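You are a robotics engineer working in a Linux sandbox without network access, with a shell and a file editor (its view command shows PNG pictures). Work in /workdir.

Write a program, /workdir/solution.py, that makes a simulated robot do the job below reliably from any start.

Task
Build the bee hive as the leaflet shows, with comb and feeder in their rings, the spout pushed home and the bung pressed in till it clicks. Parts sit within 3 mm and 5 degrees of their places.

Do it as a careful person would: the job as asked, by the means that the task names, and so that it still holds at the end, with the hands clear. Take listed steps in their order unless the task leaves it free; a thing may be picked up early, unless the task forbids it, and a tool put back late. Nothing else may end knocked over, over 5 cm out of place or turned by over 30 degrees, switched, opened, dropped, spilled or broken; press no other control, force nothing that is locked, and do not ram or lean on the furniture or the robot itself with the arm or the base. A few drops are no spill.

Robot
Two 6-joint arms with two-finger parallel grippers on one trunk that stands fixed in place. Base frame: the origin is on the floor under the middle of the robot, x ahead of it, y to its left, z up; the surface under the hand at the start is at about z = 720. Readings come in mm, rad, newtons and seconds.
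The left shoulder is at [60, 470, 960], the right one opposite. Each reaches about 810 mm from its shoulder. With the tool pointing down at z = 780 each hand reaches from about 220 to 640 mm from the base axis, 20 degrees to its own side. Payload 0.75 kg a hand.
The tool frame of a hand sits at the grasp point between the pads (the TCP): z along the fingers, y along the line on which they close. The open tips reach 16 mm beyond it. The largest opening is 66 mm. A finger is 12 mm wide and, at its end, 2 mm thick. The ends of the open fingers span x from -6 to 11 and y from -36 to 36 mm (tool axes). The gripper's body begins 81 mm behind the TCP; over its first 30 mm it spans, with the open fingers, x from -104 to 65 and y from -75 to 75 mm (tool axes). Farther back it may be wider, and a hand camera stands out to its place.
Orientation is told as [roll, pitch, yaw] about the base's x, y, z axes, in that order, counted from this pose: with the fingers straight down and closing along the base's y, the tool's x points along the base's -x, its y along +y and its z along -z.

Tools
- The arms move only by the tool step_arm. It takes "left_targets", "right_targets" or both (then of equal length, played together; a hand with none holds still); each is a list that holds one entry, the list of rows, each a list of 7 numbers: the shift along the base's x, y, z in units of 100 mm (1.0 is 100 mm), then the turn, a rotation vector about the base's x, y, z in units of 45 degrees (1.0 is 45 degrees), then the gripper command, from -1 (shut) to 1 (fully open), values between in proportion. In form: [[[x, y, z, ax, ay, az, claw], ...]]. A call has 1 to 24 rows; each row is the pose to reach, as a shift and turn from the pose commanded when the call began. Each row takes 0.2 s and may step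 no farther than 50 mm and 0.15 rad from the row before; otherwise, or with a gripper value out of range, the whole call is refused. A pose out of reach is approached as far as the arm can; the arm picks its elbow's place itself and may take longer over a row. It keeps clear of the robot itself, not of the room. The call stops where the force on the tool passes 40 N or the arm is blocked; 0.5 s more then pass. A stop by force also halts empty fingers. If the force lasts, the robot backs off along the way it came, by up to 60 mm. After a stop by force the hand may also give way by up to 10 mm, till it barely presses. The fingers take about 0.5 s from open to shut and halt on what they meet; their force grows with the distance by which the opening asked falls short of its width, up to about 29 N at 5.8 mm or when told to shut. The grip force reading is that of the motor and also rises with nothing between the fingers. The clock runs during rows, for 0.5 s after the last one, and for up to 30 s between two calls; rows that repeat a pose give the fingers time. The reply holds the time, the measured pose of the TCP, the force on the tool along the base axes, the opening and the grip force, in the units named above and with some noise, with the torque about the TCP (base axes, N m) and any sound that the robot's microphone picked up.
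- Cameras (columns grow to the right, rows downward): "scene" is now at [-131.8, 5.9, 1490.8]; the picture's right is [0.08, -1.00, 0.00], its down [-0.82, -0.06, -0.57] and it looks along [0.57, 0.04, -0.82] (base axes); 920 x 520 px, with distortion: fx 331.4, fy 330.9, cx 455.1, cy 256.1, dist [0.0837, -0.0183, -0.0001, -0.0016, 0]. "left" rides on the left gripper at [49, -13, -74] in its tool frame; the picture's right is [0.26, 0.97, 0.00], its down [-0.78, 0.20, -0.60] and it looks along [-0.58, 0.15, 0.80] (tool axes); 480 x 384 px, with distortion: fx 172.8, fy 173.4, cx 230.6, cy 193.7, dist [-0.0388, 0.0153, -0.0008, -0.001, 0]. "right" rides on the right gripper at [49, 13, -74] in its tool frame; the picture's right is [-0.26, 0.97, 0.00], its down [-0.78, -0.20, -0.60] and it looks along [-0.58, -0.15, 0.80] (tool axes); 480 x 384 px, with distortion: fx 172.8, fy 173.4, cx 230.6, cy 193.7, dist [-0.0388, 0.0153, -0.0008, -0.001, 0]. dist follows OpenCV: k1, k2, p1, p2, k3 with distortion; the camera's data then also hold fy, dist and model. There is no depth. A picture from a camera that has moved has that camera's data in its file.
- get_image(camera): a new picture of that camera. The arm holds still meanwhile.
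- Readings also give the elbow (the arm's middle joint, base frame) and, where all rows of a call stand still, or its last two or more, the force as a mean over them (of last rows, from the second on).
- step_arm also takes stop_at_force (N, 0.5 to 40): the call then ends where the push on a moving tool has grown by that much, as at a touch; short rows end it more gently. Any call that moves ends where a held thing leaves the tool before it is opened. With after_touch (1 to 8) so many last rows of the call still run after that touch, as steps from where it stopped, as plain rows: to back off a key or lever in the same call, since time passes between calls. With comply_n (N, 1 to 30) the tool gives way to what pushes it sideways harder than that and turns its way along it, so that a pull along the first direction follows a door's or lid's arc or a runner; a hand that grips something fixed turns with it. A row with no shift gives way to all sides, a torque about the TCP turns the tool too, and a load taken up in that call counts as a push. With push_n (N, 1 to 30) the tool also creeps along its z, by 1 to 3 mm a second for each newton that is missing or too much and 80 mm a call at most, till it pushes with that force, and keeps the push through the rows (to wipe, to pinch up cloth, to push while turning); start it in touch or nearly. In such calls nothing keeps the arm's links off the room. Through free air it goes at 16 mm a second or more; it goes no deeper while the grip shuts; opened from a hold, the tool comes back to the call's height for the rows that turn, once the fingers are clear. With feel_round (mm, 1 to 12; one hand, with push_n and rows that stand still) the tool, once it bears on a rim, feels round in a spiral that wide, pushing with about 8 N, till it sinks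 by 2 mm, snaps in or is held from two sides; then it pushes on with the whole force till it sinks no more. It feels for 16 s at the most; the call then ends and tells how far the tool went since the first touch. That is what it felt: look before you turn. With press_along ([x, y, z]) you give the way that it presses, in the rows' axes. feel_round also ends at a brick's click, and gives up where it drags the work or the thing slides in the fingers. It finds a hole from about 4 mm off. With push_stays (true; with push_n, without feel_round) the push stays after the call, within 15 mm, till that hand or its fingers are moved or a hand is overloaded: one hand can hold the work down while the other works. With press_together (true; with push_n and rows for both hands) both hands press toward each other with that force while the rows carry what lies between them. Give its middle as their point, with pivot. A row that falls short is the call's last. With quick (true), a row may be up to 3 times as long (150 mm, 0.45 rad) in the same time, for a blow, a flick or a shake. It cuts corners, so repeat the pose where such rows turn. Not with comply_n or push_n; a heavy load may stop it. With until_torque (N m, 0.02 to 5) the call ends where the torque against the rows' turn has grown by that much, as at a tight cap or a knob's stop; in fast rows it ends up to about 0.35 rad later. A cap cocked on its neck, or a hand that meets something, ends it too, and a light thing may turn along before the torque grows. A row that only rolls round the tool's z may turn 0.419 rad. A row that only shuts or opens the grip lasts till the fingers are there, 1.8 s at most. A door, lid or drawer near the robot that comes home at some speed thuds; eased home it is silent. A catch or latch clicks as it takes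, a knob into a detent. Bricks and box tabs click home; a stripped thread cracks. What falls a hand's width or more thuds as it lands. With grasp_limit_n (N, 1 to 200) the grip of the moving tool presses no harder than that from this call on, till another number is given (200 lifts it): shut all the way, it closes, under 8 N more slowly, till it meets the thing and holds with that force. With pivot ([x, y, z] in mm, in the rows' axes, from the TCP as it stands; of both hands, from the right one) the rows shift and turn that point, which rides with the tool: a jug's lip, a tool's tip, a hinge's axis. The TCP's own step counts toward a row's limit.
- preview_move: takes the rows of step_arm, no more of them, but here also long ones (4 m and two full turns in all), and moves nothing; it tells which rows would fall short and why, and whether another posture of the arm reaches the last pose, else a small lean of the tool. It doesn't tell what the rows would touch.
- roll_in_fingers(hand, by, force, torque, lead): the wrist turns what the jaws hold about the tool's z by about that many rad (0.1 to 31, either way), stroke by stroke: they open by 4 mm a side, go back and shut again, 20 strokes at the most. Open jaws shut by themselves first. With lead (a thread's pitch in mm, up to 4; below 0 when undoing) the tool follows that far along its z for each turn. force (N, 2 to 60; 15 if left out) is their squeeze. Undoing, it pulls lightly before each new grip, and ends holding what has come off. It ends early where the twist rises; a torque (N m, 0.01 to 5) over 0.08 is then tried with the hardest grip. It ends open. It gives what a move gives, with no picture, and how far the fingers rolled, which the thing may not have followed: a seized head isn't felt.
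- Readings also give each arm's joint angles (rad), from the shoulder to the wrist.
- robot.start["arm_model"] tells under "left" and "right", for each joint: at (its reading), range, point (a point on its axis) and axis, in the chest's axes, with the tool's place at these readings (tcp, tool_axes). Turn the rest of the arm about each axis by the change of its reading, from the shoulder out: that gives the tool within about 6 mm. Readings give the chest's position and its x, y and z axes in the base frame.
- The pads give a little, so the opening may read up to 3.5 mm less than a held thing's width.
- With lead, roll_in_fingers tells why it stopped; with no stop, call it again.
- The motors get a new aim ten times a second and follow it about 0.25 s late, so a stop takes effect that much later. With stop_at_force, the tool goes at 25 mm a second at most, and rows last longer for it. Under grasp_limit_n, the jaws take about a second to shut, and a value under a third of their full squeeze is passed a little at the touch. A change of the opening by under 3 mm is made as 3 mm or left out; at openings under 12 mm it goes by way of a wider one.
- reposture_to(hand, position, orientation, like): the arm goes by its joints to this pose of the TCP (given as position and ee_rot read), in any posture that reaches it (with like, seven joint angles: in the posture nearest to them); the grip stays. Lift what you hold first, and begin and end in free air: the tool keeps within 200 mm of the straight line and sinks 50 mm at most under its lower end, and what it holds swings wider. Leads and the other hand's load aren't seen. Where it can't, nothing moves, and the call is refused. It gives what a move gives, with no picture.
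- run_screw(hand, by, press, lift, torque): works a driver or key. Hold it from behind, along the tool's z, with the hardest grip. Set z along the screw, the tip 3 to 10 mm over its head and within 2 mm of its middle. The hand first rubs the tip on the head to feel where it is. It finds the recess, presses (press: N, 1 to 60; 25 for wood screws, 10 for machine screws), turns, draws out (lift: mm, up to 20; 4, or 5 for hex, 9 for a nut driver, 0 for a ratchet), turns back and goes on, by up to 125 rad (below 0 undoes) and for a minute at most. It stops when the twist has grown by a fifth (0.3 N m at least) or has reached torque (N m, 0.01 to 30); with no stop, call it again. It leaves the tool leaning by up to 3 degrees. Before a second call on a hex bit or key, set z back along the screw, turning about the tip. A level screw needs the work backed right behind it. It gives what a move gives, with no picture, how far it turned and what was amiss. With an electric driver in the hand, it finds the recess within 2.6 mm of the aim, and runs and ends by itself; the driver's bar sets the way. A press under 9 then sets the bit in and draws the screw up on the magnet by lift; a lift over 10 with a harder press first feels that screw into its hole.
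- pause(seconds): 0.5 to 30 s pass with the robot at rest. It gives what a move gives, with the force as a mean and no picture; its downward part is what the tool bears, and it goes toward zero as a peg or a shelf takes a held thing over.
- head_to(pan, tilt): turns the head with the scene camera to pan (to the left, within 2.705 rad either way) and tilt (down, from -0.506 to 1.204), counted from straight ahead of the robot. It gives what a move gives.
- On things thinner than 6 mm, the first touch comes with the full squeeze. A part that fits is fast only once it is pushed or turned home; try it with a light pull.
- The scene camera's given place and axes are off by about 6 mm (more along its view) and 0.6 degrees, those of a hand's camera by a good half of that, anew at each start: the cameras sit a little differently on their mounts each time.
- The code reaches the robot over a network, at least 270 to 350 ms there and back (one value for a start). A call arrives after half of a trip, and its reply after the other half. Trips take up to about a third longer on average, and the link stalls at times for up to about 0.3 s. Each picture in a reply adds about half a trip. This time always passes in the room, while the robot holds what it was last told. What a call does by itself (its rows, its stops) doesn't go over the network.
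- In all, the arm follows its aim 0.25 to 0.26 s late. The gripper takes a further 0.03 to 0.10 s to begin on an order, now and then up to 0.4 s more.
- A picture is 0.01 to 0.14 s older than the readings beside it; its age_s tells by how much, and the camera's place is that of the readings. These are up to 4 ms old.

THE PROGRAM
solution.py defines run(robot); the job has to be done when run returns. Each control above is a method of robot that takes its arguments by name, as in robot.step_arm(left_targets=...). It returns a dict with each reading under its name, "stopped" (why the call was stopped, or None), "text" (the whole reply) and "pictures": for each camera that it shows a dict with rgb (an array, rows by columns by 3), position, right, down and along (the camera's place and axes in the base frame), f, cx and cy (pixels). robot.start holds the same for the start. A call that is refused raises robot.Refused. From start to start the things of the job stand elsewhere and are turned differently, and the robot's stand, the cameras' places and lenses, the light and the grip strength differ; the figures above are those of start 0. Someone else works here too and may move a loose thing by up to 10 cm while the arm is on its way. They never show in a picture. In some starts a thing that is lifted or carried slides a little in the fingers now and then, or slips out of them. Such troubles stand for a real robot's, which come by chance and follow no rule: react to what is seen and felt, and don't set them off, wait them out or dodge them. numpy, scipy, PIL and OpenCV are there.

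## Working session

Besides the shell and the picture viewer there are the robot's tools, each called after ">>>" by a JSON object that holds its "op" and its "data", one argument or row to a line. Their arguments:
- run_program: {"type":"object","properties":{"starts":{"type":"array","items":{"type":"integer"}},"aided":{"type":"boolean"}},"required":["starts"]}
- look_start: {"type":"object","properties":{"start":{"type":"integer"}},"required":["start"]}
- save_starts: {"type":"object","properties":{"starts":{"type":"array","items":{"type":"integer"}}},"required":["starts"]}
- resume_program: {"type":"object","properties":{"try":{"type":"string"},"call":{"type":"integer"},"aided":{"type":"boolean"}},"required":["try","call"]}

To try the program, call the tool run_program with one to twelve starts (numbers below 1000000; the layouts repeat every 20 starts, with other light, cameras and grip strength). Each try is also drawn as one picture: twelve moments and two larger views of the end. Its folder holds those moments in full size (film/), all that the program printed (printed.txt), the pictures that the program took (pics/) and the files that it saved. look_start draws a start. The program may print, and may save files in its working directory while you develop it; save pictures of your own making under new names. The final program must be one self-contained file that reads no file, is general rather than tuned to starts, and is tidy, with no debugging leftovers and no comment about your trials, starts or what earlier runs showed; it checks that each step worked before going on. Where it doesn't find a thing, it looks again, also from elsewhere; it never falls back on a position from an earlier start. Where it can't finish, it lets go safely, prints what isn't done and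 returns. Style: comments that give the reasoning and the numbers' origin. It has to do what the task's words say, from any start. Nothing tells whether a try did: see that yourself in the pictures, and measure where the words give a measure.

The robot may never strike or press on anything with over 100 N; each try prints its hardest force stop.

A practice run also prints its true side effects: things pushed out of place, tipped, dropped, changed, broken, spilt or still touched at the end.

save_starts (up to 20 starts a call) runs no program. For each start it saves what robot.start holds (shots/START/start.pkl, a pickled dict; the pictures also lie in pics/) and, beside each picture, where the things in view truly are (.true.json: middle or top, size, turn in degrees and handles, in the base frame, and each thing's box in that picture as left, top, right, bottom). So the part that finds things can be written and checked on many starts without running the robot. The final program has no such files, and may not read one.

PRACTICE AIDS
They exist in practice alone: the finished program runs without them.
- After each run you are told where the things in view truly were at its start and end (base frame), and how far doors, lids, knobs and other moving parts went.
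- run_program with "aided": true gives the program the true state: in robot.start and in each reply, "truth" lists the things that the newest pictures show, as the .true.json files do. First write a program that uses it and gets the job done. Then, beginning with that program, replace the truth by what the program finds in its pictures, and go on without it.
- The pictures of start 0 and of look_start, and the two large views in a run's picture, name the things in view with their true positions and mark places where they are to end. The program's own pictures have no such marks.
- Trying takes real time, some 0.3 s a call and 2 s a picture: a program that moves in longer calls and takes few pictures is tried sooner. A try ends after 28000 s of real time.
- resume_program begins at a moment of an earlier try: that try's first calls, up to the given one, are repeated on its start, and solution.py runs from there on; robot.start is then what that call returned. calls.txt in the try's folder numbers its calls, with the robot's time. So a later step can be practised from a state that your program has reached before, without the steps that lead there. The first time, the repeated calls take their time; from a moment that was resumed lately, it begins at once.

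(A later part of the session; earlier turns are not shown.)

```bash
cd /workdir; cat src/a_geom.py src/b_shapes.py
```

```text
"""Builds the bee hive of the leaflet with two soft arms and three cameras.

The arms' readings are off by millimetres and degrees, while the pegs and holes
leave about a millimetre. So the program keeps one running estimate (a Kalman
filter) of the arms' errors, the cameras' mounts and every part's pose, and
feeds it by fitting the parts' known edges to the pictures. One hand carries a
part while the other hand's camera watches the joint from the side.

Lengths are in mm. A pose is a 4 x 4 matrix, a twist is (shift, rotation vector).
"""
import collections
import contextlib
import copy
import functools
import itertools

import cv2
import numpy as np
from numpy.lib.stride_tricks import sliding_window_view

DEG = np.pi / 180
X, Y, Z = np.eye(3)
TABLE_Z = 720.0
SIDES = ('left', 'right')


class Setback(Exception):
    """A step went wrong in a way that another attempt may mend."""


class NoWay(Setback):
    """An arm has no clear way. It has not moved."""


# ---------------------------------------------------------------- geometry

def first(items):
    return items[0]


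def norm(v):
    return np.sqrt(np.einsum('...i,...i', v, v, dtype=float))


def unit(v):
    return v / (norm(v)[..., None] + 1e-12)


def rot(vector):
    return cv2.Rodrigues(np.asarray(vector, float))[0]


def rotvec(R):
    return cv2.Rodrigues(np.ascontiguousarray(R))[0].ravel()


def pose(R=np.eye(3), p=0):
    T = np.eye(4)
    T[:3, :3], T[:3, 3] = R, p
    return T


def shift(x, y, z):
    return pose(p=(x, y, z))


def turn(axis, degrees):
    return pose(rot(axis * degrees * DEG))


def inv(T):
    return pose(T[:3, :3].T, -T[:3, :3].T @ T[:3, 3])


def apply(T, points):
    return points @ T[:3, :3].T + T[:3, 3]


def nudge(x):
    return pose(rot(x[3:]), x[:3])


def twist(T):
    return np.r_[T[:3, 3], rotvec(T[:3, :3])]


def adjoint(T):
    """Carries a twist from the frame T into the frame that T is given in."""
    A = np.zeros((6, 6))
    A[:3, :3] = A[3:, 3:] = T[:3, :3]
    A[:3, 3:] = np.cross(T[:3, 3], T[:3, :3].T).T
    return A


def between(A, B, share):
    return A @ nudge(twist(inv(A) @ B) * share)


def aligning(a, b):
    """The least rotation that turns the direction a into b."""
    axis = np.cross(a, b)
    return rot(unit(axis) * np.arctan2(norm(axis), a @ b))


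def heading(v):
    return np.arctan2(v[1], v[0]) / DEG


def wrap(degrees):
    return (degrees + 180) % 360 - 180


def lying(T):
    return abs(T[2, 2]) < 0.7


def spread(mm, degrees, frame=np.eye(4)):
    """Covariance of a twist from its standard deviations along and about a frame's axes."""
    root = adjoint(frame) * np.r_[np.ones(3) * mm, np.ones(3) * degrees * DEG]
    return root @ root.T


def box(x0, x1, y0, y1, z0, z1):
    return [(x0 + x1) / 2, (y0 + y1) / 2, (z0 + z1) / 2,
            abs(x1 - x0) / 2, abs(y1 - y0) / 2, abs(z1 - z0) / 2, 0]


def post(x, y, r, z0, z1):
    return [x, y, (z0 + z1) / 2, r, r, (z1 - z0) / 2, 1]


class Solids:
    """Boxes and cylinders, given as pairs of a pose and a list of box() or post()."""

    def __init__(self, groups):
        rows = np.array([row for _, group in groups for row in group], float)
        poses = np.array([T for T, group in groups for _ in group])
        self.axes, self.half, self.round = poses[:, :3, :3], rows[:, 3:6], rows[:, 6:] > 0
        self.centre = poses[:, :3, 3] + np.einsum('mij,mj->mi', self.axes, rows[:, :3])
        self.size = norm(self.half)

    def distance(self, points, far=70.0):
        """Distance of each point from the nearest solid, below 0 inside, far at most."""
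        middle = points.mean(0)
        near = norm(self.centre - middle) < self.size + norm(points - middle).max() + far
        local = np.abs((points - self.centre[near, None]) @ self.axes[near])
        radial = np.hypot(local[..., 0], local[..., 1])
        local[..., 0] = np.where(self.round[near], radial, local[..., 0])
        local[..., 1] *= ~self.round[near]
        out = local - self.half[near, None]
        return (norm(np.maximum(out, 0)) + np.minimum(out.max(2), 0)).min(0, initial=far)

    def hide(self, points, eye):
        """Which of the points are hidden from the eye."""
        middle = points.sum(0) / max(len(points), 1)
        way = eye - middle
        foot = middle + np.clip((self.centre - middle) @ way / (way @ way), 0, 1)[:, None] * way
        near = norm(self.centre - foot) < self.size + norm(points - middle).max(initial=0)
        start = (points - self.centre[near, None]) @ self.axes[near]
        ray = (eye - points) @ self.axes[near] + 1e-9
        half = self.half[near, None] - 0.4      # so that a solid doesn't hide its own edges
        t1, t2 = (-half - start) / ray, (half - start) / ray
        (x, y, _), (u, v, _) = start.T, ray.T
        a, b = u * u + v * v, x * u + y * v
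        root = np.sqrt(np.maximum(b * b - a * (x * x + y * y - half.T[0] ** 2), 0))
        root[:, ~self.round[near, 0]] = np.inf
        enter = functools.reduce(np.maximum, np.minimum(t1, t2).T, (-b - root) / a)
        leave = functools.reduce(np.minimum, np.maximum(t1, t2).T, (-b + root) / a)
        return ((leave > enter) & (leave > 0) & (leave < 1)).any(1)


# ---------------------------------------------------------------- the kit
# Sizes are those of the kit, measured from close-up pictures. A part's origin
# is the middle of its underside; x runs from peg to peg and -y is the front.

HALF, INNER = 62.5, 44.5            # a frame's outer and inner half width
PEG_X, PEG_R, PEG_H = 53.5, 4.0, 11.0
FLOOR_H, LID_H, BOARD_H = 26.0, 16.0, 8.0
HOLE_Z = 22.4                       # the entrance, over the blue frame's underside
SPOUT_SHANK, SPOUT_LENGTH = 16.0, 44.0
BUNG_SHANK, BUNG_H = 12.0, 28.0


def line(a, b, facing=(0, 0, 0), step=5.0):
    """Rows of (point, tangent, the side from which alone the edge shows)."""
    a, b = np.array(a, float), np.array(b, float)
    n = max(2, round(norm(b - a) / step))
    share = np.linspace(0, 1, n + 2)[1:-1, None]
    return np.c_[a + share * (b - a), np.tile(np.r_[unit(b - a), facing], (n, 1))]


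def circle(x, y, z, r, facing=(0, 0, 0)):
    a = np.linspace(0, 2 * np.pi, int(np.clip(3 * r, 10, 30)), endpoint=False)
    return np.c_[x + r * np.cos(a), y + r * np.sin(a), z + 0 * a,
                 -np.sin(a), np.cos(a), 0 * a, np.tile(facing, (len(a), 1))]


def ring_edges(inner, outer, z0, z1):
    """A low ring: its foot shows outside on the near side, inside on the far side."""
    rows = [circle(0, 0, z1, inner), circle(0, 0, z1, outer)]
    for r, sign in ((inner, -1), (outer, 1)):
        rows.append(circle(0, 0, z0, r))
        rows[-1][:, 6:] = sign * unit(rows[-1][:, :3] * (1, 1, 0)) - 0.3 * Z
    return rows


def moved(T, rows):
    """Moves rows of a point followed by directions."""
    turned = rows[:, 3:].reshape(len(rows), -1, 3) @ T[:3, :3].T
    return np.c_[apply(T, rows[:, :3]), turned.reshape(len(rows), -1)]


def box_edges(solid, step=7.0):
    centre, half = np.array(solid[:3]), np.array(solid[3:6])
    corners = [np.array(c) for c in itertools.product((-1, 1), repeat=3)]
    return np.vstack([line(centre + a * half, centre + b * half, step=step)
                      for a, b in itertools.combinations(corners, 2) if (a != b).sum() == 1])


def grid(xs, ys, zs):
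    return np.array(list(itertools.product(xs, ys, zs)), float)


def spots(points, facing):
    """Rows of (point, normal) at which a surface's colour is looked up."""
    return np.c_[points, np.broadcast_to(facing, points.shape)]


def ring_spots(r, z, facing=None):
    a = np.arange(12) * np.pi / 6
    out = np.c_[np.cos(a), np.sin(a), 0 * a]
    return spots(r * out + z * Z, out if facing is None else facing)


class Shape:
    """What a part fills and what it looks like.

    cones are (x, y, r0, z0, r1, z1): their outlines depend on the viewpoint.
    colours are pairs of a colour's name and spots() of that colour.
    yaws are the turns that a search has to try, twins the further turns after
    which the part looks nearly the same, rests its poses over its footprint (the
    usual one first), levels the heights at which other parts can lie on it, and
    blur the mm by which its edges may differ from these.
    """

    def __init__(self, solids, edges, colours, cones=(), yaws=(0,), twins=(),
                 rests=(np.eye(4),), levels=(), blur=0.25):
        self.solids, self.edges, self.cones = solids, np.vstack(edges), cones
        self.yaws, self.twins, self.rests, self.levels, self.blur = yaws, twins, rests, levels, blur
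        self.spots = np.vstack([points for _, points in colours])
        self.spot_colours = np.concatenate(
            [[list(COLOURS).index(name)] * len(points) for name, points in colours])
        self.body = Solids([(np.eye(4), solids)])
        self.skin = np.vstack([self.edges[::2, :3], self.spots[:, :3]])
        low, high = self.edges[:, :3].min(0), self.edges[:, :3].max(0)
        self.centre, self.half = (low + high) / 2, (high - low) / 2
        self.radius = self.half.max()
        self.round = all(solid[6] for solid in solids)

    def outline(self, eye):
        """Rows of (point, tangent) of the edges that show from the eye."""
        edges = self.edges
        rows = [edges[((eye - edges[:, :3]) * edges[:, 6:]).sum(1) >= 0, :6]]
        for x, y, r0, z0, r1, z1 in self.cones:
            slope = (r1 - r0) / (z1 - z0)
            cos = (r0 + slope * (eye[2] - z0)) / (np.hypot(eye[0] - x, eye[1] - y) + 1e-9)
            if abs(cos) < 1:
                rise = np.linspace(0, z1 - z0, round((z1 - z0) / 3) + 2)[1:-1, None]
                for a in np.arctan2(eye[1] - y, eye[0] - x) + np.arccos(cos) * np.array([-1, 1]):
                    out = np.array([np.cos(a), np.sin(a), 0])
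                    along = Z + slope * out
                    rows.append(np.c_[(x, y, z0) + r0 * out + rise * along,
                                      np.tile(unit(along), (len(rise), 1))])
        rows = np.vstack(rows)
        return rows[~self.body.hide(rows[:, :3], eye)]


def pegs(z):
    """Solids, edges and cones of the two pegs, whose tops are chamfered."""
    xs, neck = (-PEG_X, PEG_X), z + PEG_H - 1.4
    return ([post(x, 0, PEG_R, z, neck) for x in xs] + [post(x, 0, 2.6, neck, z + PEG_H) for x in xs],
            [circle(x, 0, height, PEG_R) for x in xs for height in (z, neck)],
            [(x, 0, PEG_R, z, PEG_R, neck) for x in xs])


def frame_shape(paint, h, inside=()):
    solids, edges, cones = pegs(h)
    solids += [box(s * INNER, s * HALF, -HALF, HALF, 0, h) for s in (-1, 1)]
    solids += [box(-HALF, HALF, s * INNER, s * HALF, 0, h) for s in (-1, 1)]
    edges += list(inside)
    colours = []
    # The paint stops 1.5 mm short of the wood's edges and stands 0.3 mm proud.
    # Where a painted face shows, the paint's rim is the clearer edge, except at
    # a corner that stands against the background.
    x, y, z0, z1 = HALF - 1.2, -HALF - 0.3, 1.4, h - 1.7
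    for angle in (0, 90, 180, 270):
        side = [line((-x, y, z1), (x, y, z1), -Y),
                line((-HALF, -HALF, h), (HALF, -HALF, h), Y),
                line((-INNER, -INNER, h), (INNER, -INNER, h))]
        for s in (-1, 1):
            side += [line((s * x, y, z0), (s * x, y, z1), s * X),
                     line((s * HALF, -HALF, 0), (s * HALF, -HALF, h), -s * X),
                     line((s * 9, y, z0), (s * x, y, z0), -Y)]
        if paint == 'blue' and angle == 0:
            # The entrance lies in a bare patch, 21 wide and 32.4 high.
            side += [line((s * 10.6, y, z0), (s * 10.6, y, 32.4), -Y, 4) for s in (-1, 1)]
            side += [line((-10.6, y, 32.4), (10.6, y, 32.4), -Y, 4),
                     moved(shift(0, -HALF, HOLE_Z) @ turn(X, 90), circle(0, 0, 0, 7.4, Z))]
        T = turn(Z, angle)
        edges.append(moved(T, np.vstack(side)))
        face = grid((-50, -35, -20, 20, 35, 50), [y], (0.3 * h, 0.7 * h))
        colours += [(paint, moved(T, spots(face, -Y))),
                    ('wood', moved(T, spots(grid((-30, 30), [-PEG_X], [h]), Z)))]
    if paint == 'blue':
        return Shape(solids, edges, colours, cones, range(0, 90, 9), (90, 180, 270), levels=[h + 5])
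    solids.append(box(-INNER, INNER, -INNER, INNER, 0, 5))
    return Shape(solids, edges, colours, cones, range(0, 90, 9), (90,), levels=[5, h + 5])


def floor_shape():
    """The origin is under the ring; the landing board adds 30 mm in front."""
    solids, edges, cones = pegs(FLOOR_H)
    plate = box(-HALF, HALF, -HALF - 30, HALF, 14, FLOOR_H)
    solids += [plate, box(-HALF + 6, HALF - 6, -HALF - 25, HALF - 5, 0, 14)]
    edges += [box_edges(plate, 5)] + ring_edges(27, 31, FLOOR_H, FLOOR_H + 5)
    top = grid((-52, -38, 38, 52), (-65, -40, -15, 20, 50), [FLOOR_H])
    return Shape(solids, edges, [('wood', spots(top, Z))], cones, range(0, 180, 9), (180,),
                 levels=[FLOOR_H + 2])


def lid_shape():
    solids = [box(-HALF, HALF, -HALF, HALF, 0, LID_H)]
    solids += [box(-HALF, HALF, s * 41, s * 57.5, LID_H, 31.5) for s in (-1, 1)]
    edges = [box_edges(solid) for solid in solids]
    edges += [circle(0, 0, LID_H, 9.45)] + [circle(x, 0, LID_H, 4.5) for x in (-PEG_X, PEG_X)]
    xs = (-50, -30, 30, 50)
    colours = [('red', spots(grid(xs + (-10, 10), (-49, 49), [31.5]), Z)),
               ('pink', spots(grid(xs, (-18, 18), [LID_H]), Z))]
    return Shape(solids, edges, colours, yaws=range(0, 180, 9), levels=[LID_H])


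def round_shape(colour, tiers, extra=(), slants=(0,), usually_lies=False, **more):
    """A turned part from its tiers (r0, z0, r1, z1).

    It may stand, be upturned, or lie with its x up and its axis dipping by one of the slants.
    """
    edges = [circle(0, 0, z, r) for r, z in np.unique(np.reshape(tiers, (-1, 2)), axis=0)]
    faces = [ring_spots(max(r0, r1), z0 + (z1 - z0) * s)
             for r0, z0, r1, z1 in tiers for s in (0.3, 0.7)]
    (foot_r, foot, _, _), (_, _, top_r, top) = tiers[0], tiers[-1]
    faces += [ring_spots(0.6 * top_r, top, Z), ring_spots(0.6 * foot_r, foot, -Z)]
    tipped = [turn(Y, -90 - slant) @ shift(0, 0, -(foot + top) / 2) for slant in slants]
    rests = [np.eye(4), *(shift(0, 0, -apply(T, np.vstack(edges)[:, :3])[:, 2].min()) @ T for T in tipped),
             shift(0, 0, foot + top) @ turn(Y, 180)]
    solids = [post(0, 0, (r0 + r1) / 2, z0, z1) for r0, z0, r1, z1 in tiers]
    solids += [post(0, 0, above[0] - 1, below[3] - 1, above[1] + 1) for below, above in zip(tiers, tiers[1:])
               if above[1] > below[3]]
    return Shape(solids, edges + list(extra), [(colour, np.vstack(faces))],
                 [(0, 0, *tier) for tier in tiers], rests=rests[usually_lies:], **more)


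def board_shape():
    """A parts board. Its rim, along +y, is on the far side from the robot."""
    solids = [box(-150, 150, -155, 155, 0, BOARD_H), box(-150, 150, 147, 155, 0, 30)]
    top = grid((-138, -70, 0, 70, 138), (-143, -70, 0, 60, 115), [BOARD_H])
    return Shape(solids, [box_edges(solid, 16) for solid in solids],
                 [('grey', spots(top, Z))], yaws=range(-105, -74, 5))


def fingertips_shape():
    """The open fingers' outlines in the tool's frame, as the hands' cameras see them."""
    edges, dark = [], []
    for s in (-1, 1):
        a, b = np.array([8.65, s * 33.1, 16.05]), np.array([-1.5, s * 32.9, 15.7])
        edges += [line(a, b, step=1.3), line(a, a + (7.65, s * 14.45, -36), step=3),
                  line(b, b + (-6.25, s * 1.5, -20), step=2.5)]
        dark += [(3.5 + x * (3 + 0.2 * k), s * 33, 14 - k) for x in (-1, 1) for k in (0, 6, 12)]
    return Shape([box(0, 1, 0, 1, -200, -199)], edges, [('black', spots(np.array(dark), -Z))])


# A tint is (log green/red, log blue/red, log brightness). Each picture is shifted
# till the table has this one, which takes out the light and the camera's cast.
TABLE_TINT = np.array([-0.44, -0.99, 4.61])
# Mean and scatter of each material's hue (degrees), saturation and brightness.
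COLOURS = {
    'grey': ((-114.5, 0.5, 4.75), (5, 0.1, 0.35)),
    'wood': ((-111, 0.78, 5.1), (2.5, 0.1, 0.2)),
    'blue': ((68, 0.7, 4.05), (14, 0.25, 0.4)),
    'green': ((-28, 0.43, 3.8), (24, 0.13, 0.35)),
    'yellow': ((-103.8, 1.77, 4.1), (2, 0.25, 0.3)),
    'red': ((-128.8, 1.87, 4.53), (2.5, 0.3, 0.3)),
    'pink': ((-119.3, 1.21, 4.78), (1.5, 0.13, 0.2)),
    'wax': ((-109.7, 1.18, 4.5), (1.5, 0.2, 0.4)),
    'orange': ((-111, 2.1, 3.9), (2.5, 0.35, 0.4)),
    'cork': ((-113.2, 0.92, 4.65), (1.8, 0.14, 0.45)),
    'straw': ((-106.7, 0.85, 4.7), (1.8, 0.14, 0.45)),
    'black': ((0, 0.2, 3.3), (1000, 0.25, 0.6)),
}

HONEY_FRAME = frame_shape('yellow', 40, ring_edges(16.5, 20, 5, 9) + [
    line((-INNER, y, 5), (INNER, y, 5)) for y in (-34.5, 34.5)])
SHAPES = {
    'lid': lid_shape(),
    'blue frame': frame_shape('blue', 60),
    'green frame': frame_shape('green', 45, [circle(0, 0, 5, 30)]),
    'first yellow frame': HONEY_FRAME,
    'second yellow frame': HONEY_FRAME,
    'floor': floor_shape(),
    'first board': board_shape(),
    'second board': board_shape(),
    # The comb is four rounded discs, each 8 high.
    'comb': round_shape('wax', [(r, z + 2, r, z + 6) for r, z in ((25, 0), (24, 8), (22, 16), (18, 24))],
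                        slants=[18], blur=0.7),
    'feeder': round_shape('orange', [(15, 0, 17, 27.7)], [circle(0, 0, 27.7, 14.9)], slants=[-4]),
    # The spout's z runs from its nose to its mouth, and it rests on its side.
    'spout': round_shape('straw', [(6.85, 0, 6.85, SPOUT_SHANK),
                                   (11, SPOUT_SHANK, 11, SPOUT_LENGTH)],
                         [circle(0, 0, SPOUT_LENGTH, 5.7)], usually_lies=True),
    # The bung lies on its head's side, or on its head's rim and its shank's tip.
    'bung': round_shape('cork', [(7.6, 0, 9, 1.2), (9, 1.2, 9, BUNG_SHANK), (13.9, BUNG_SHANK, 13.9, BUNG_H - 0.5)],
                        slants=[0, -26]),
}
IN_CHOCKS = SHAPES['spout'].rests[0]
FINGERTIPS = fingertips_shape()
BOARDS = ('first board', 'second board')
```

```bash
cd /workdir; cat src/c_vision.py src/d_arm.py
```

```text
# ---------------------------------------------------------------- pictures

DIRECTIONS = 12     # edge directions are told apart in steps of 15 degrees
HIDDEN = 0.15       # the evidence granted to an edge that is out of sight, about that of wood grain
BORDER = 60         # px of empty margin round the evidence maps


def geometric_mean(maps, reach):
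    return np.prod(maps, 0) ** (1 / len(maps)) if maps else np.zeros((2 * reach + 1,) * 2)


class Picture:
    """A camera's picture and the evidence of edges and colours in it."""

    def __init__(self, camera, data):
        self.camera = camera
        self.rgb = np.asarray(data['rgb'], np.float32)
        self.size = np.array(self.rgb.shape[1::-1])
        self.K = np.array([[data['f'], 0, data['cx']], [0, data['fy'], data['cy']], [0, 0, 1]])
        self.dist = np.array(data['dist'], float)
        u, _, v = np.linalg.svd(np.array([data['right'], data['down'], data['along']]).T)
        self.told = pose(u @ v, data['position'])
        self.maps = self.cast = None

    def pixels(self, points):
        """Projects points of the camera's frame; those behind it land far outside."""
        xy = points[..., :2] / np.maximum(points[..., 2:], 1e-3)
        x, y = xy[..., 0], xy[..., 1]
        r2 = np.minimum(x * x + y * y, 3)
        k1, k2, p1, p2 = self.dist[:4]
        gain = 1 + k1 * r2 + k2 * r2 * r2
        bent = np.stack([x * gain + 2 * p1 * x * y + p2 * (r2 + 2 * x * x),
                         y * gain + 2 * p2 * x * y + p1 * (r2 + 2 * y * y)], -1)
        return bent * self.K.diagonal()[:2] + self.K[:2, 2]

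    def ray(self, uv):
        xy = cv2.undistortPoints(np.reshape(uv, (1, 1, 2)).astype(float), self.K, self.dist)
        return unit(np.r_[xy.ravel(), 1])

    def within(self, uv):
        return ((uv > 3) & (uv < self.size - 4)).all(-1)

    def sample(self, uv):
        uv = uv.astype(np.float32)
        return cv2.remap(self.rgb, uv[..., 0], uv[..., 1], cv2.INTER_CUBIC,
                         borderMode=cv2.BORDER_REPLICATE)

    def balance(self, guess):
        """Finds the cast, by which the table's tint is off. Gives hue, saturation and brightness without it.

        The cast is the commonest offset near the guess. A view of the whole table
        needs no guess: beside the grey boards the table makes up its redder half.
        """
        log = np.log(cv2.GaussianBlur(self.rgb, (0, 0), 0.6) + 10)
        tints = np.dstack([log[..., 1] - log[..., 0], log[..., 2] - log[..., 0], log.mean(2)])
        table = grid(range(300, 720, 10), range(-600, 600, 10), [TABLE_Z])
        uv = self.pixels(apply(inv(self.told), table))
        u, v = uv[self.within(uv)].astype(int).T
        offsets = tints[v, u] - TABLE_TINT
        if guess is None:
            guess = np.median(offsets[offsets[:, 1] <= np.median(offsets[:, 1])], 0)
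        self.cast = guess
        for _ in range(8):
            weight = np.exp(-0.5 * (((offsets - self.cast) / (0.07, 0.15, 0.3)) ** 2).sum(1))
            self.cast = guess + weight @ (offsets - guess) / (weight.sum() + 5)
        a, b, brightness = np.moveaxis(tints - np.float32(self.cast), 2, 0)
        return np.degrees(np.arctan2(b, a)), np.hypot(a, b), brightness

    def prepare(self, cast):
        """One map of 0 to 1 for each edge direction, then one for each colour."""
        log = cv2.GaussianBlur(np.log(self.rgb + 12), (0, 0), 0.9)
        gx, gy = cv2.Sobel(log, -1, 1, 0) / 8, cv2.Sobel(log, -1, 0, 1) / 8
        xx, xy, yy = (gx * gx).sum(2), (gx * gy).sum(2), (gy * gy).sum(2)
        maps = []
        for a in np.arange(DIRECTIONS) * np.pi / DIRECTIONS:
            c, s = float(np.cos(a)), float(np.sin(a))
            across = np.maximum(xx * c * c + 2 * xy * c * s + yy * s * s, 0)
            edge = np.maximum(np.sqrt(across) - 1.5 * np.sqrt(np.abs(xx + yy - across)), 0)
            maps.append(cv2.GaussianBlur(edge / (edge + 0.05), (0, 0), 0.9))
        shades = self.balance(cast)
        # Where the red is burnt out, hue and saturation tell little.
        trust = np.where(self.rgb[..., 0] > 245, 0.25, 1).astype(np.float32)
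        for mean, scatter in COLOURS.values():
            hue, saturation, brightness = (((shade - m) / s) ** 2 for shade, m, s in zip(shades, mean, scatter))
            off = trust ** 2 * (hue + saturation) + brightness
            maps.append(1 / (1 + (off / 6) ** 2))
        self.maps = np.pad(np.array(maps), ((0, 0), (BORDER, BORDER), (BORDER, BORDER)))

    def edge_offsets(self, uv, normal, reach):
        """How far along each normal the likeliest edge lies, and its weight."""
        steps = np.arange(-reach - 1, reach + 1.01, 0.5)
        across = uv[:, None] + steps[:, None] * normal[:, None]
        along = (normal[:, ::-1] * (1, -1))[:, None]
        profile = sum(self.sample(across + k * along) for k in (-1, 0, 1)) / 3
        slope, steps = norm(profile[:, 2:] - profile[:, :-2]), steps[2:-2]
        before, middle, after = slope[:, :-2], slope[:, 1:-1], slope[:, 2:]
        peaks = (middle >= before) & (middle > after) & (middle > 3)    # 3: the grain
        merit = peaks * np.sqrt(middle) * np.exp(-(steps / reach) ** 2)
        best = np.arange(len(uv)), merit.argmax(1)
        a, b, c = before[best], middle[best], after[best]
        offset = steps[best[1]] + 0.25 * (a - c) / np.minimum(a - 2 * b + c, -1e-6)
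        return np.where(peaks[best], offset, 0), peaks[best] * b / (b + 8)


class Sight:
    """One shape in one picture. Poses are the part's, in the camera's frame."""

    def __init__(self, picture, shape, blockers):
        self.picture, self.shape, self.blockers = picture, shape, blockers

    def shows(self, T, points):
        seen = apply(T, points)
        return self.picture.within(self.picture.pixels(seen)) & ~self.blockers.hide(seen, 0 * Z)

    def edges(self, T):
        """The edges in view, and their share of those that the part turns to us."""
        rows = self.shape.outline(inv(T)[:3, 3])
        shown = self.shows(T, rows[:, :3])
        return rows[shown], shown.mean() if len(rows) else 0

    def project(self, T, rows):
        uv = self.picture.pixels(apply(T, rows[:, :3]))
        along = unit(self.picture.pixels(apply(T, rows[:, :3] + 0.2 * rows[:, 3:])) - uv)
        return uv, along[:, ::-1] * (-1, 1)

    def evidence(self, T, reach):
        """Mean edge and colour evidence for all shifts of up to reach px."""
        shape, picture = self.shape, self.picture
        windows = sliding_window_view(picture.maps, (2 * reach + 1,) * 2, (1, 2))

        def mean(channel, uv, weight):
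            u, v = (np.round(uv).astype(int) + BORDER - reach).T
            return np.tensordot(np.float32(weight / weight.sum()), windows[channel, v, u], 1)

        rows, share = self.edges(T)
        uv, normal = self.project(T, rows)
        direction = np.round(np.arctan2(normal[:, 1], normal[:, 0]) / np.pi * DIRECTIONS)
        direction = direction.astype(int) % DIRECTIONS
        # A round part's outline has to be there all round, or any corner would pass for it.
        u, v = (uv - picture.pixels(apply(T, shape.centre))).T
        sectors = [np.arctan2(v, u) // (np.pi / 4) == k for k in range(-4, 4)] if shape.round else [direction >= 0]
        edge = geometric_mean([mean(direction[these], uv[these], np.ones(these.sum())) if these.sum() > 1
                               else np.full(windows.shape[-2:], HIDDEN) for these in sectors], reach)
        # A few edges would match anything, so over half hidden counts against a pose.
        edge *= min(1, 2 * share)
        eye, points = inv(T)[:3, 3], shape.spots[:, :3]
        facing = (unit(eye - points) * shape.spots[:, 3:]).sum(1) - 0.15
        shown = (facing > 0) & self.shows(T, points) & ~shape.body.hide(points, eye)
        # Likewise each colour that should show has to be there.
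        groups = [(index, shown & (shape.spot_colours == index)) for index in np.unique(shape.spot_colours)]
        return edge, geometric_mean([mean(DIRECTIONS + index, picture.pixels(apply(T, points[these])), facing[these])
                                     for index, these in groups if facing[these].sum() > 1], reach)

    def match(self, T, reach):
        """The best shift of the pose across the picture, as (score, pose)."""
        edge, colour = self.evidence(T, reach)
        score = edge * (0.1 + colour)
        v, u = np.unravel_index(score.argmax(), score.shape)
        centre = apply(T, self.shape.centre)
        there = self.picture.ray(self.picture.pixels(centre) + (u - reach, v - reach))
        return score[v, u], pose(aligning(centre, there)) @ T

    def support(self, T):
        """Edges that are found speak for a pose, edges that are missing against it."""
        return (self.evidence(T, 1)[0].max() - 0.25) * len(self.edges(T)[0])

    def hunt(self, T, doubt, reach):
        """The likeliest few poses within the doubt: random tries, ever closer round the best."""
        root, rng = np.linalg.cholesky(doubt), np.random.default_rng(0)
        centre, best = self.shape.centre, [T]
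        for scale, reach in ((1, reach), (0.8, min(reach, 10)), (0.5, 5), (0.3, 3))[:2 + 2 * (reach > 8)]:
            tries = list(best)
            for seed in itertools.islice(itertools.cycle(best), 28):
                U = seed @ nudge(scale * root @ rng.standard_normal(6))
                tries.append(pose(aligning(apply(U, centre), apply(seed, centre))) @ U)
            best = [U for _, U in sorted((self.match(U, reach) for U in tries), key=first)[-4:]]
        return best

    def fit(self, T, doubt, reaches=(4, 3, 2, 1.5, 1.5)):
        """Fits the edges, starting at T; doubt is the covariance that ties the fit to T.

        Gives the pose, the information that the edges alone hold about a twist
        of it (matrix and vector), and the share of the edges that were met.
        """
        start, tie = T, np.linalg.inv(doubt)
        for reach in reaches:
            rows, _ = self.edges(T)
            if len(rows) < 12:
                return T, np.zeros((6, 6)), np.zeros(6), 0
            points = rows[:, :3]
            uv, normal = self.project(T, rows)
            offset, strength = self.picture.edge_offsets(uv, normal, reach)
            slope = np.stack([((self.picture.pixels(apply(T, points + 0.1 * e)) - uv) * normal).sum(1)
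                              for e in np.eye(3)], 1) / 0.1
            J = np.c_[slope, np.cross(points, slope)]
            J[:, 5] *= not self.shape.round
            back, x = twist(inv(T) @ start), np.zeros(6)
            for _ in range(4):
                # Neighbouring points err alike: all count as 30 points of 0.3 px.
                met = strength / (1 + ((offset - J @ x) / (0.35 * reach)) ** 2) ** 2
                weighted = J.T * met * min(1, 30 / len(rows)) / 0.3 ** 2
                x = np.linalg.solve(weighted @ J + tie, weighted @ offset + tie @ back)
            T = T @ nudge(x)
        return T, weighted @ J, weighted @ (offset - J @ x), met.mean()


# ---------------------------------------------------------------- the arms
# Link lengths and joint ranges are those of robot.start['arm_model'].

SHOULDER = {'left': np.array([60.0, 470, 960]), 'right': np.array([60.0, -470, 960])}
MIRROR = {'left': -1, 'right': 1}       # the left arm counts joints 1, 4 and 6 the other way
UPPER_ARM, FOREARM, WRIST_TO_TCP = np.array([60.0, 0, 300]), 300.0, 199.8
JOINT_RANGE = np.array([[-3.05, -1.81, 0.03, -3.05, -1.83, -3.05],
                        [3.05, 1.22, 3.10, 3.05, 2.19, 3.05]])
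DOWN = turn(Y, 180)                     # the tool's pose at roll = pitch = yaw = 0
# A finger's half width and thickness along the tool's z; its middle is at x = 3.
FINGER = np.array([[-75, 23, 26], [-45, 30, 26], [-20, 17, 19], [0, 10, 8.5], [16, 5.2, 2]])
FULL_OPENING = 66.0
PAD = shift(3, 0, 8)                    # midway between the spots with which the fingers hold
GRIPPER = [box(-22, 26, -75, 75, -103, -72),        # the fingers' rail
           box(26, 60, -36, 36, -100, -73),         # the camera
           box(-104, -22, -40, 40, -150, -100),     # the housing
           box(-40, 45, -45, 45, -200, -100)]       # motor and wrist


def links(side, q):
    """Points on the six joints' axes, these axes, and the tool's pose."""
    sign = MIRROR[side]
    A = rot(Z * sign * q[0])
    B = A @ rot(Y * q[1])
    C = B @ rot(Y * q[2])
    D = C @ rot(Z * sign * q[3])
    R = D @ rot(Y * q[4]) @ rot(Z * sign * q[5])
    shoulder = SHOULDER[side]
    elbow = shoulder + B @ UPPER_ARM
    wrist = elbow + C[:, 2] * FOREARM
    return (np.array([shoulder, shoulder, elbow, wrist, wrist, wrist]),
            np.array([sign * Z, A[:, 1], A[:, 1], sign * C[:, 2], D[:, 1], sign * R[:, 2]]),
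            pose(R, wrist + R[:, 2] * WRIST_TO_TCP))


def forward(side, q):
    return links(side, q)[2]


def jacobian(side, q, point=0 * Z):
    """The twist about a point, in base axes, that each joint gives the tool."""
    points, axes, _ = links(side, q)
    return np.c_[np.cross(axes, point - points), axes].T


def inverse(side, T):
    """Joint angles with the elbow up and the wrist bent forward, or None."""
    wrist = T[:3, 3] - T[:3, 2] * WRIST_TO_TCP - SHOULDER[side]
    a, b, c = norm(UPPER_ARM), FOREARM, norm(wrist)
    if not 50 < c < a + b:
        return None
    azimuth = np.arctan2(wrist[1], wrist[0])
    zenith = np.arccos(wrist[2] / c)
    upper = zenith - np.arccos((a * a + c * c - b * b) / (2 * a * c))
    upper -= np.arctan2(UPPER_ARM[0], UPPER_ARM[2])
    fore = zenith + np.arccos((b * b + c * c - a * a) / (2 * b * c))
    M = (rot(Z * azimuth) @ rot(Y * fore)).T @ T[:3, :3]
    sign = MIRROR[side]
    return np.array([sign * azimuth, upper, fore - upper, sign * np.arctan2(M[1, 2], M[0, 2]),
                     np.arccos(np.clip(M[2, 2], -1, 1)), sign * np.arctan2(M[2, 1], -M[2, 0])])


def finger_size(z):
    return np.interp(z, FINGER[:, 0], FINGER[:, 1]), np.interp(z, FINGER[:, 0], FINGER[:, 2])


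def arm_solids(side, q, opening):
    """The arm as groups for Solids; the links are cylinders of 45 mm radius."""
    points, _, tool = links(side, q)
    hand = list(GRIPPER)
    cuts = (16, 10, 4, -2, -8, -14, -22, -32, -45, -75)
    for z1, z0 in zip(cuts, cuts[1:]):
        width, thickness = finger_size((z0 + z1) / 2)
        recess = 8 * (z1 < -20)     # the fingers' roots leave the camera's view free
        hand += [box(PAD[0, 3] - width, PAD[0, 3] + width,
                     s * (opening / 2 + recess), s * (opening / 2 + thickness), z0 - 1, z1) for s in (-1, 1)]
    return [(tool, hand)] + [(pose(aligning(Z, b - a), a), [post(0, 0, 45, -30, norm(b - a) + 30)])
                             for a, b in (points[1:3], points[2:4])]


def hand_points(opening):
    """Points on the hand's skin in the tool's frame, and the extra room each needs."""
    fingers = []
    for z in (16, 10, 3, -5, -14, -24, -34, -45, -58, -70):
        width, thickness = finger_size(z)
        fingers += [(PAD[0, 3] + x * width, s * (opening / 2 + y * thickness), z) for s in (-1, 1)
                    for x, y in ((-1, 0), (0, 0), (1, 0), (-0.6, 1), (0.6, 1))]
    body = np.vstack([box_edges(solid, 16)[:, :3] for solid in GRIPPER])
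    return np.vstack([fingers, body]), np.r_[np.zeros(len(fingers)), np.full(len(body), 5.0)]
```

```bash
cd /workdir; cat src/e_world.py
```

```text
# ---------------------------------------------------------------- the estimate

# The joints read wrong by an offset that stays, chiefly in the wrist (the 2 to 6
# degrees of the robot's data), and by a wobble that changes with posture and load.
OFFSET = np.array([1.2, 0.5, 0.5, 3.0, 2.5, 3.0]) * DEG
WOBBLE = np.array([0.03, 0.04, 0.04, 0.07, 0.07, 0.07]) * DEG
FOUND = 0.2         # the least search score that is worth a closer look
GOOD_FIT = 0.38     # share of edges met plus a quarter of the score; wood grain stays below it


class World:
    """A Kalman filter over a tree of frames: tools, cameras and parts.

    Each frame but the tools has a parent (None is the base), a pose in it, and
    six states for a twist of that pose. A held part hangs on its tool, a built
    one on the floor, so a picture of any of them tells about all that it rides on.
    """

    def __init__(self):
        blocks = [f'{side} {kind}' for side in SIDES for kind in ('offset', 'wobble', 'camera')]
        blocks += ['scene camera', *SHAPES]
        self.slot = {name: slice(6 * i, 6 * i + 6) for i, name in enumerate(blocks)}
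        self.P = np.zeros((6 * len(blocks),) * 2)
        self.parent, self.local, self.errors = {}, {}, {}
        self.q, self.opening = {}, {}
        for side in SIDES:
            for kind, sigma in (('offset', OFFSET), ('wobble', WOBBLE)):
                self.errors[f'{side} {kind}'] = np.zeros(6)
                self.loosen(f'{side} {kind}', np.diag(sigma ** 2))

    def parts(self):
        return [name for name in SHAPES if name in self.local]

    def error(self, side):
        return self.errors[f'{side} offset'] + self.errors[f'{side} wobble']

    def joints(self, side):
        return self.q[side] + self.error(side)

    def read(self, side, q):
        """Takes new joint readings. The wobble is renewed over some 0.3 rad of travel."""
        keep = np.exp(-np.abs(q - self.q.get(side, q)).max() / 0.3)
        self.q[side], name = q, f'{side} wobble'
        self.errors[name] *= keep
        self.P[self.slot[name]] *= keep
        self.P[:, self.slot[name]] *= keep
        self.loosen(name, (1 - keep ** 2) * np.diag(WOBBLE ** 2))

    def locate(self, name):
        """A frame's pose, and its twist about the base's origin by each state."""
        if name is None or name in SIDES:
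            T, J = np.eye(4), np.zeros((6, len(self.P)))
            if name:
                T = forward(name, self.joints(name))
                for kind in ('offset', 'wobble'):
                    J[:, self.slot[f'{name} {kind}']] = jacobian(name, self.joints(name))
            return T, J
        T, J = self.locate(self.parent[name])
        T = T @ self.local[name]
        J[:, self.slot[name]] += adjoint(T)
        return T, J

    def pose(self, name):
        return self.locate(name)[0]

    def relative(self, a, b):
        """The pose of b in a, and the twist of b in its own frame by each state."""
        (A, JA), (B, JB) = self.locate(a), self.locate(b)
        return inv(A) @ B, adjoint(inv(B)) @ (JB - JA)

    def doubt(self, a, b):
        J = self.relative(a, b)[1]
        return J @ self.P @ J.T

    def loosen(self, name, covariance):
        self.P[self.slot[name], self.slot[name]] += covariance

    def put(self, name, parent, T, covariance):
        """Forgets what was known of a frame and starts it anew."""
        self.parent[name], self.local[name] = parent, T
        self.P[self.slot[name]] = self.P[:, self.slot[name]] = 0
        self.loosen(name, covariance)

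    def forget(self, name):
        self.local.pop(name, None)
        self.parent.pop(name, None)

    def attach(self, name, parent, covariance):
        """Hangs a part on another frame, where it is now."""
        A = np.eye(len(self.P))
        self.local[name], A[self.slot[name]] = self.relative(parent, name)
        self.parent[name], self.P = parent, A @ self.P @ A.T
        self.loosen(name, covariance)

    def reframe(self, name, T):
        """Moves a part's frame by T within the part, which looks the same that way."""
        A = np.eye(len(self.P))
        A[self.slot[name], self.slot[name]] = adjoint(inv(T))
        self.local[name], self.P = self.local[name] @ T, A @ self.P @ A.T

    def pinch(self, name, side, G):
        """Hangs a part on a hand that has shut on it, aiming at the grasp G.

        The flat pads centre the part and square it up. How it lies in their plane stays open.
        """
        self.attach(name, side, spread((0.5, 3, 0.5), (3, 1, 3), G @ PAD))
        fixed = [1, 3, 5]

        def measure():
            T, J = self.relative(name, side)
            return twist(inv(T) @ G)[fixed], J[fixed]

        self.update(measure, spread(0.5, (1.2, 0, 0.7))[fixed][:, fixed])

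    def slip(self, name, amount):
        """Allows that a part has slid by so many mm: between the pads, or on what it lies on."""
        if self.parent[name] in SIDES:
            slide = spread((1, 0.15, 1), (0.5, 1.2, 0.2), inv(self.local[name]) @ PAD)
        else:
            slide = spread((1, 1, 0), (0, 0, 0.5), inv(self.rest(name)))
        self.loosen(name, amount ** 2 * slide)

    def update(self, measure, R, gate=np.inf):
        """Takes in measure() = (residual, its Jacobian), unless it is too unlikely."""
        total = np.zeros(len(self.P))
        for _ in range(3):
            residual, H = measure()
            innovation = residual + H @ total
            weight = np.linalg.inv(H @ self.P @ H.T + R)
            if not total.any() and innovation @ weight @ innovation > gate:
                return False
            K = self.P @ H.T @ weight
            step = K @ innovation - total
            total += step
            for name in self.errors:
                self.errors[name] += step[self.slot[name]]
            for name in self.local:
                self.local[name] = self.local[name] @ nudge(step[self.slot[name]])
        A = np.eye(len(self.P)) - K @ H
        self.P = A @ self.P @ A.T + K @ R @ K.T
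        return True

    def rest(self, name):
        """The way of resting that a part's pose is nearest to."""
        upright = self.pose(name)[2, 2]
        return min(SHAPES[name].rests, key=lambda rest: abs(rest[2, 2] - upright))

    def footprint(self, name):
        return self.pose(name) @ inv(self.rest(name))

    def area(self):
        """Corners of the table's top as far as the leaflet. The boards lie about its middle."""
        if not all(board in self.local for board in BOARDS):
            return np.array([270.0, -680]), np.array([720.0, 680])
        middle = np.mean([self.pose(board)[:2, 3] for board in BOARDS], 0)
        return middle - (205, 540), middle + (215, 540)

    def ground(self, name, T):
        """The height of the table or board under a part at T; None if that is not sure."""
        if name in BOARDS:
            return TABLE_Z
        points = apply(T, np.vstack([SHAPES[name].centre, SHAPES[name].skin]))
        for board in BOARDS:
            if board not in self.local:
                return None
            inside = (150, 155) - np.abs(apply(inv(self.pose(board)), points)[:, :2])
            if inside[0].min() > 10:
                return TABLE_Z + BOARD_H
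            if inside.min(1).max() > -5:
                return None
        return TABLE_Z

    def framed(self, point):
        """Whether a point lies between the walls of a frame."""
        return any(norm(self.pose(name)[:2, 3] - point[:2]) < INNER for name in self.parts() if 'frame' in name)

    def aloft(self, name):
        """Whether a part is on something higher than a board, or has fallen into a frame."""
        foot = self.footprint(name)[:3, 3]
        return foot[2] > TABLE_Z + 2 * BOARD_H + 2 or (SHAPES[name].round and self.framed(foot))

    def stand(self, name):
        """Takes in that a loose part stands level on the table or on a board, if it can be so."""
        if SHAPES[name].round and lying(self.pose(name)):
            self.reframe(name, turn(Z, heading(self.pose(name)[2, :3])))
        if self.aloft(name):
            return
        height, sigma = self.ground(name, self.pose(name)), np.array([0.2, 0.15 * DEG, 0.15 * DEG])
        if height is None:
            height, sigma = TABLE_Z + BOARD_H / 2, np.array([3, 4 * DEG, 4 * DEG])
        elif self.rest(name) is not SHAPES[name].rests[0]:      # a tapered part lies at a slant
            sigma = np.array([1, 6 * DEG, 6 * DEG])

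        def measure():
            F, J = self.footprint(name), self.locate(name)[1]
            rise = np.r_[Z, np.cross(F[:3, 3], Z)] @ J
            return np.r_[height - F[2, 3], np.cross(F[:3, 2], Z)[:2]], np.vstack([rise, J[3:5]])

        self.update(measure, np.diag(sigma ** 2), gate=30)

    def groups(self, leave_out=()):
        """Groups for Solids of all parts and arms but the named ones."""
        groups = [(self.pose(name), SHAPES[name].solids)
                  for name in self.parts() if name not in leave_out]
        for side in SIDES:
            if side not in leave_out:
                groups += arm_solids(side, self.joints(side), self.opening[side])
        return groups

    def sight(self, picture, name):
        view = inv(self.pose(f'{picture.camera} camera'))
        # A board lies under the other parts, and a misplaced one would hide their feet.
        groups = self.groups((name, *BOARDS))
        blockers = Solids([(view @ T, rows) for T, rows in groups])
        return Sight(picture, SHAPES.get(name, FINGERTIPS), blockers)

    def score(self, picture, name, reach=1):
        """How well a picture bears out a part's pose. A half-hidden round part fits any corner."""
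        sight, T = self.sight(picture, name), self.relative(f'{picture.camera} camera', name)[0]
        return sight.match(T, reach)[0] * (sight.edges(T)[1] if sight.shape.round else 1)

    def track(self, picture, name, untwin=False):
        """Fits a part near its expected pose and takes that in; tells whether it could.

        Given a hand's name it fits the open fingertips, which places that hand's camera.
        """
        camera, sight = f'{picture.camera} camera', self.sight(picture, name)
        shape = sight.shape
        T, doubt = self.relative(camera, name)[0], self.doubt(camera, name)
        centre = apply(T, shape.centre)
        about = adjoint(shift(*-shape.centre))
        sigma = np.sqrt((about @ doubt @ about.T).diagonal())
        reach = 3 * sigma[:3].max() * picture.K[0, 0] / norm(centre)
        starts = [T] + (sight.hunt(T, doubt + spread(0.1, 0.1), int(min(reach, 45))) if reach > 3 else [])

        def merit(fit):
            x = twist(inv(T) @ fit[0])
            surprise = x @ np.linalg.solve(doubt + spread(0.5, 0.5), x)
            return fit[3] * min(1, 3 * sight.edges(fit[0])[1]) - 0.002 * surprise

        T, information, pull, met = max((sight.fit(U, 4 * doubt + spread(0.5, 0.5)) for U in starts), key=merit)
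        rows, share = sight.edges(T)
        if len(rows) < 15 or (share < 0.2 and reach > 12):
            return False
        # Few edges and a wide hunt both make a chance fit likelier.
        needed = GOOD_FIT + max(0, 4 / len(rows) - 0.06) + 0.04 * (reach > 12 and not shape.round)
        if met + 0.25 * sight.match(T, 0)[0] < needed:
            return False
        if untwin:
            T, information, pull = self.untwin(sight, name, T, information, pull)
        R = np.linalg.inv(information + np.linalg.inv(spread(200, 200)))
        pull = R @ pull

        def measure():
            expected, J = self.relative(camera, name)
            return twist(inv(expected) @ T) + pull, J

        # However many edges there are, blur and shading shift them all by a part of
        # a pixel. That much doubt stays across the view, and in proportion along it.
        bias = (0.15 if picture.camera in SIDES else 0.4) * norm(centre) / picture.K[0, 0]
        # The shape's own errors add to it, and in a partial view no errors cancel.
        bias = np.hypot(bias, shape.blur) / min(1, 2 * share)
        depth = np.r_[T[:3, :3].T @ centre, 0 * Z] * bias / shape.radius
        R += np.outer(depth, depth) + spread(bias, (1 + shape.round) * bias / shape.radius / DEG,
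                                             shift(*rows[:, :3].mean(0)))
        if name in SIDES:       # the fingertips' own outline is known no better than this
            R += spread(0.4, 0.3)
        return self.update(measure, R, gate=35)

    def follow(self, picture, names, slider, amounts):
        """Tracks parts that ride on the slider. While none fits, it allows for ever more of a slide."""
        P = self.P.copy()
        for amount in amounts:
            self.slip(slider, amount)
            if any([self.track(picture, name) for name in names]):
                return True
        self.P = P
        return False

    def untwin(self, sight, name, T, information, pull):
        """Turns a part round if its pegs or its entrance show better that way."""
        shape = SHAPES[name]
        twins = [shift(*shape.centre) @ turn(Z, angle) @ shift(*-shape.centre) for angle in shape.twins]
        support, twin = max(((sight.support(T @ twin), twin) for twin in twins),
                            key=first, default=(-np.inf, None))
        if support < sight.support(T) + 2:
            return T, information, pull
        self.reframe(name, twin)
        return sight.fit(T @ twin, spread(3, 3), (2, 1.5))[:3]

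    def scan(self, picture, name, rest, height, circles, under=()):
        """Looks for a part resting so at this height, within the circles (middle, radius).

        Gives pairs of a score and a pose, the best first. Only the parts under it may overlap it.
        """
        shape, sight = SHAPES[name], self.sight(picture, name)
        camera = self.pose(f'{picture.camera} camera')
        view, middle = inv(camera), apply(rest, shape.centre)
        taken = [(inv(self.pose(other)), SHAPES[other]) for other in self.parts()
                 if other not in (name, *under) and (other in BOARDS) == (name in BOARDS)]
        low, high = self.area()
        yaws = shape.yaws if abs(rest[2, 2]) > 0.99 else range(0, 360, 20 if shape.round else 10)

        def placed(spot, yaw):
            return shift(*spot[:2], height) @ turn(Z, yaw) @ shift(*-middle[:2], 0) @ rest

        def within(spot, margin=0):
            return all(norm(spot[:2] - point[:2]) < radius + margin for point, radius in circles)

        def attempt(spot, yaw, reach):
            score, T = sight.match(view @ placed(spot, yaw), reach)
            ray = camera[:3, :3] @ apply(T, shape.centre)
            spot = camera[:3, 3] + ray * (height + middle[2] - camera[2, 3]) / ray[2]
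            gaps = [norm(np.maximum(np.abs(apply(into, spot) - other.centre) - other.half, 0))
                    for into, other in taken]
            free = min(gaps, default=np.inf) > 0.5 * shape.radius
            return score * (free and within(spot) and (low < spot[:2]).all() and (spot[:2] < high).all()), spot, yaw

        # Within a tile of a ninth of the camera's height the perspective hardly
        # changes, so there the part's picture can simply be shifted about.
        tile = max(20, (camera[2, 3] - height) / 9)
        found = []
        for spot in grid(*map(np.arange, low, high + tile / 2, (tile, tile)), [height + middle[2]]):
            seen = apply(view, spot)
            if not within(spot, tile) or not picture.within(picture.pixels(seen)) or seen[2] < 0.5 * norm(seen):
                continue
            reach = int(min(0.65 * tile * picture.K[0, 0] / seen[2], 30))
            if sight.evidence(view @ placed(spot, yaws[0]), reach)[1].max() > 0.25:
                found.append(max((attempt(spot, yaw, reach) for yaw in yaws), key=first))
        found.sort(key=first, reverse=True)
        steps = (-5, -2.5, 0, 2.5, 5) if len(yaws) > 1 else (0,)
        results = []
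        for _, spot, yaw in found[:8]:
            _, spot, yaw = max((attempt(spot, yaw + step, 4) for step in steps), key=first)
            score, spot, yaw = max((attempt(spot, yaw + twin, 1) for twin in (0, *shape.twins)), key=first)
            results.append((score, placed(spot, yaw)))
        return sorted(results, key=first, reverse=True)

    def search(self, picture, name, circles=(), fallen=False):
        """Like scan(), on the table. A fallen part may rest in any way, and on other parts.

        A flat one that slid off the hive may be on edge beside it.
        """
        shape, table = SHAPES[name], TABLE_Z + (name not in BOARDS) * BOARD_H / 2
        if not fallen:
            return self.scan(picture, name, shape.rests[0], table, circles)
        hive = [part for part in self.parts() if part == 'floor' or self.parent[part] not in (None, *SIDES)]
        places = [(table, circles)]
        for other in set(self.parts()) - {name}:
            # The frames look alike from above. One that still shows well has no other lying on it.
            if shape.round or other in hive or self.score(picture, other, 6) < 1.5 * FOUND:
                point = self.pose(other)[:3, 3]
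                places += [(point[2] + level, [*circles, (point, 80)], hive if other in hive else [other])
                           for level in SHAPES[other].levels]
        others, points = Solids(self.groups((name, *BOARDS))), np.vstack([shape.skin, shape.body.centre])

        def finds(rests, places, overlap):
            found = []
            for rest, place in itertools.product(rests, places):
                found += [(score, T) for score, T in self.scan(picture, name, rest, *place)
                          if score > FOUND and others.distance(apply(T, points)).min() > -overlap][:2]
            return sorted(found, key=first, reverse=True)

        found = finds(shape.rests, places, 6)
        if shape.round or name == 'floor' or (found and found[0][0] > 1.5 * FOUND):
            return found
        on_edge = [turn(X, tilt) @ shift(0, HALF, 0) @ turn(Z, angle)
                   for tilt in (30, 50, 70, 90) for angle in (0, 90)[:1 + (name == 'lid')]]
        return found[:2] + finds(on_edge, [(table, [*circles, (self.pose('floor')[:3, 3], 200)], hive)], np.inf)
```

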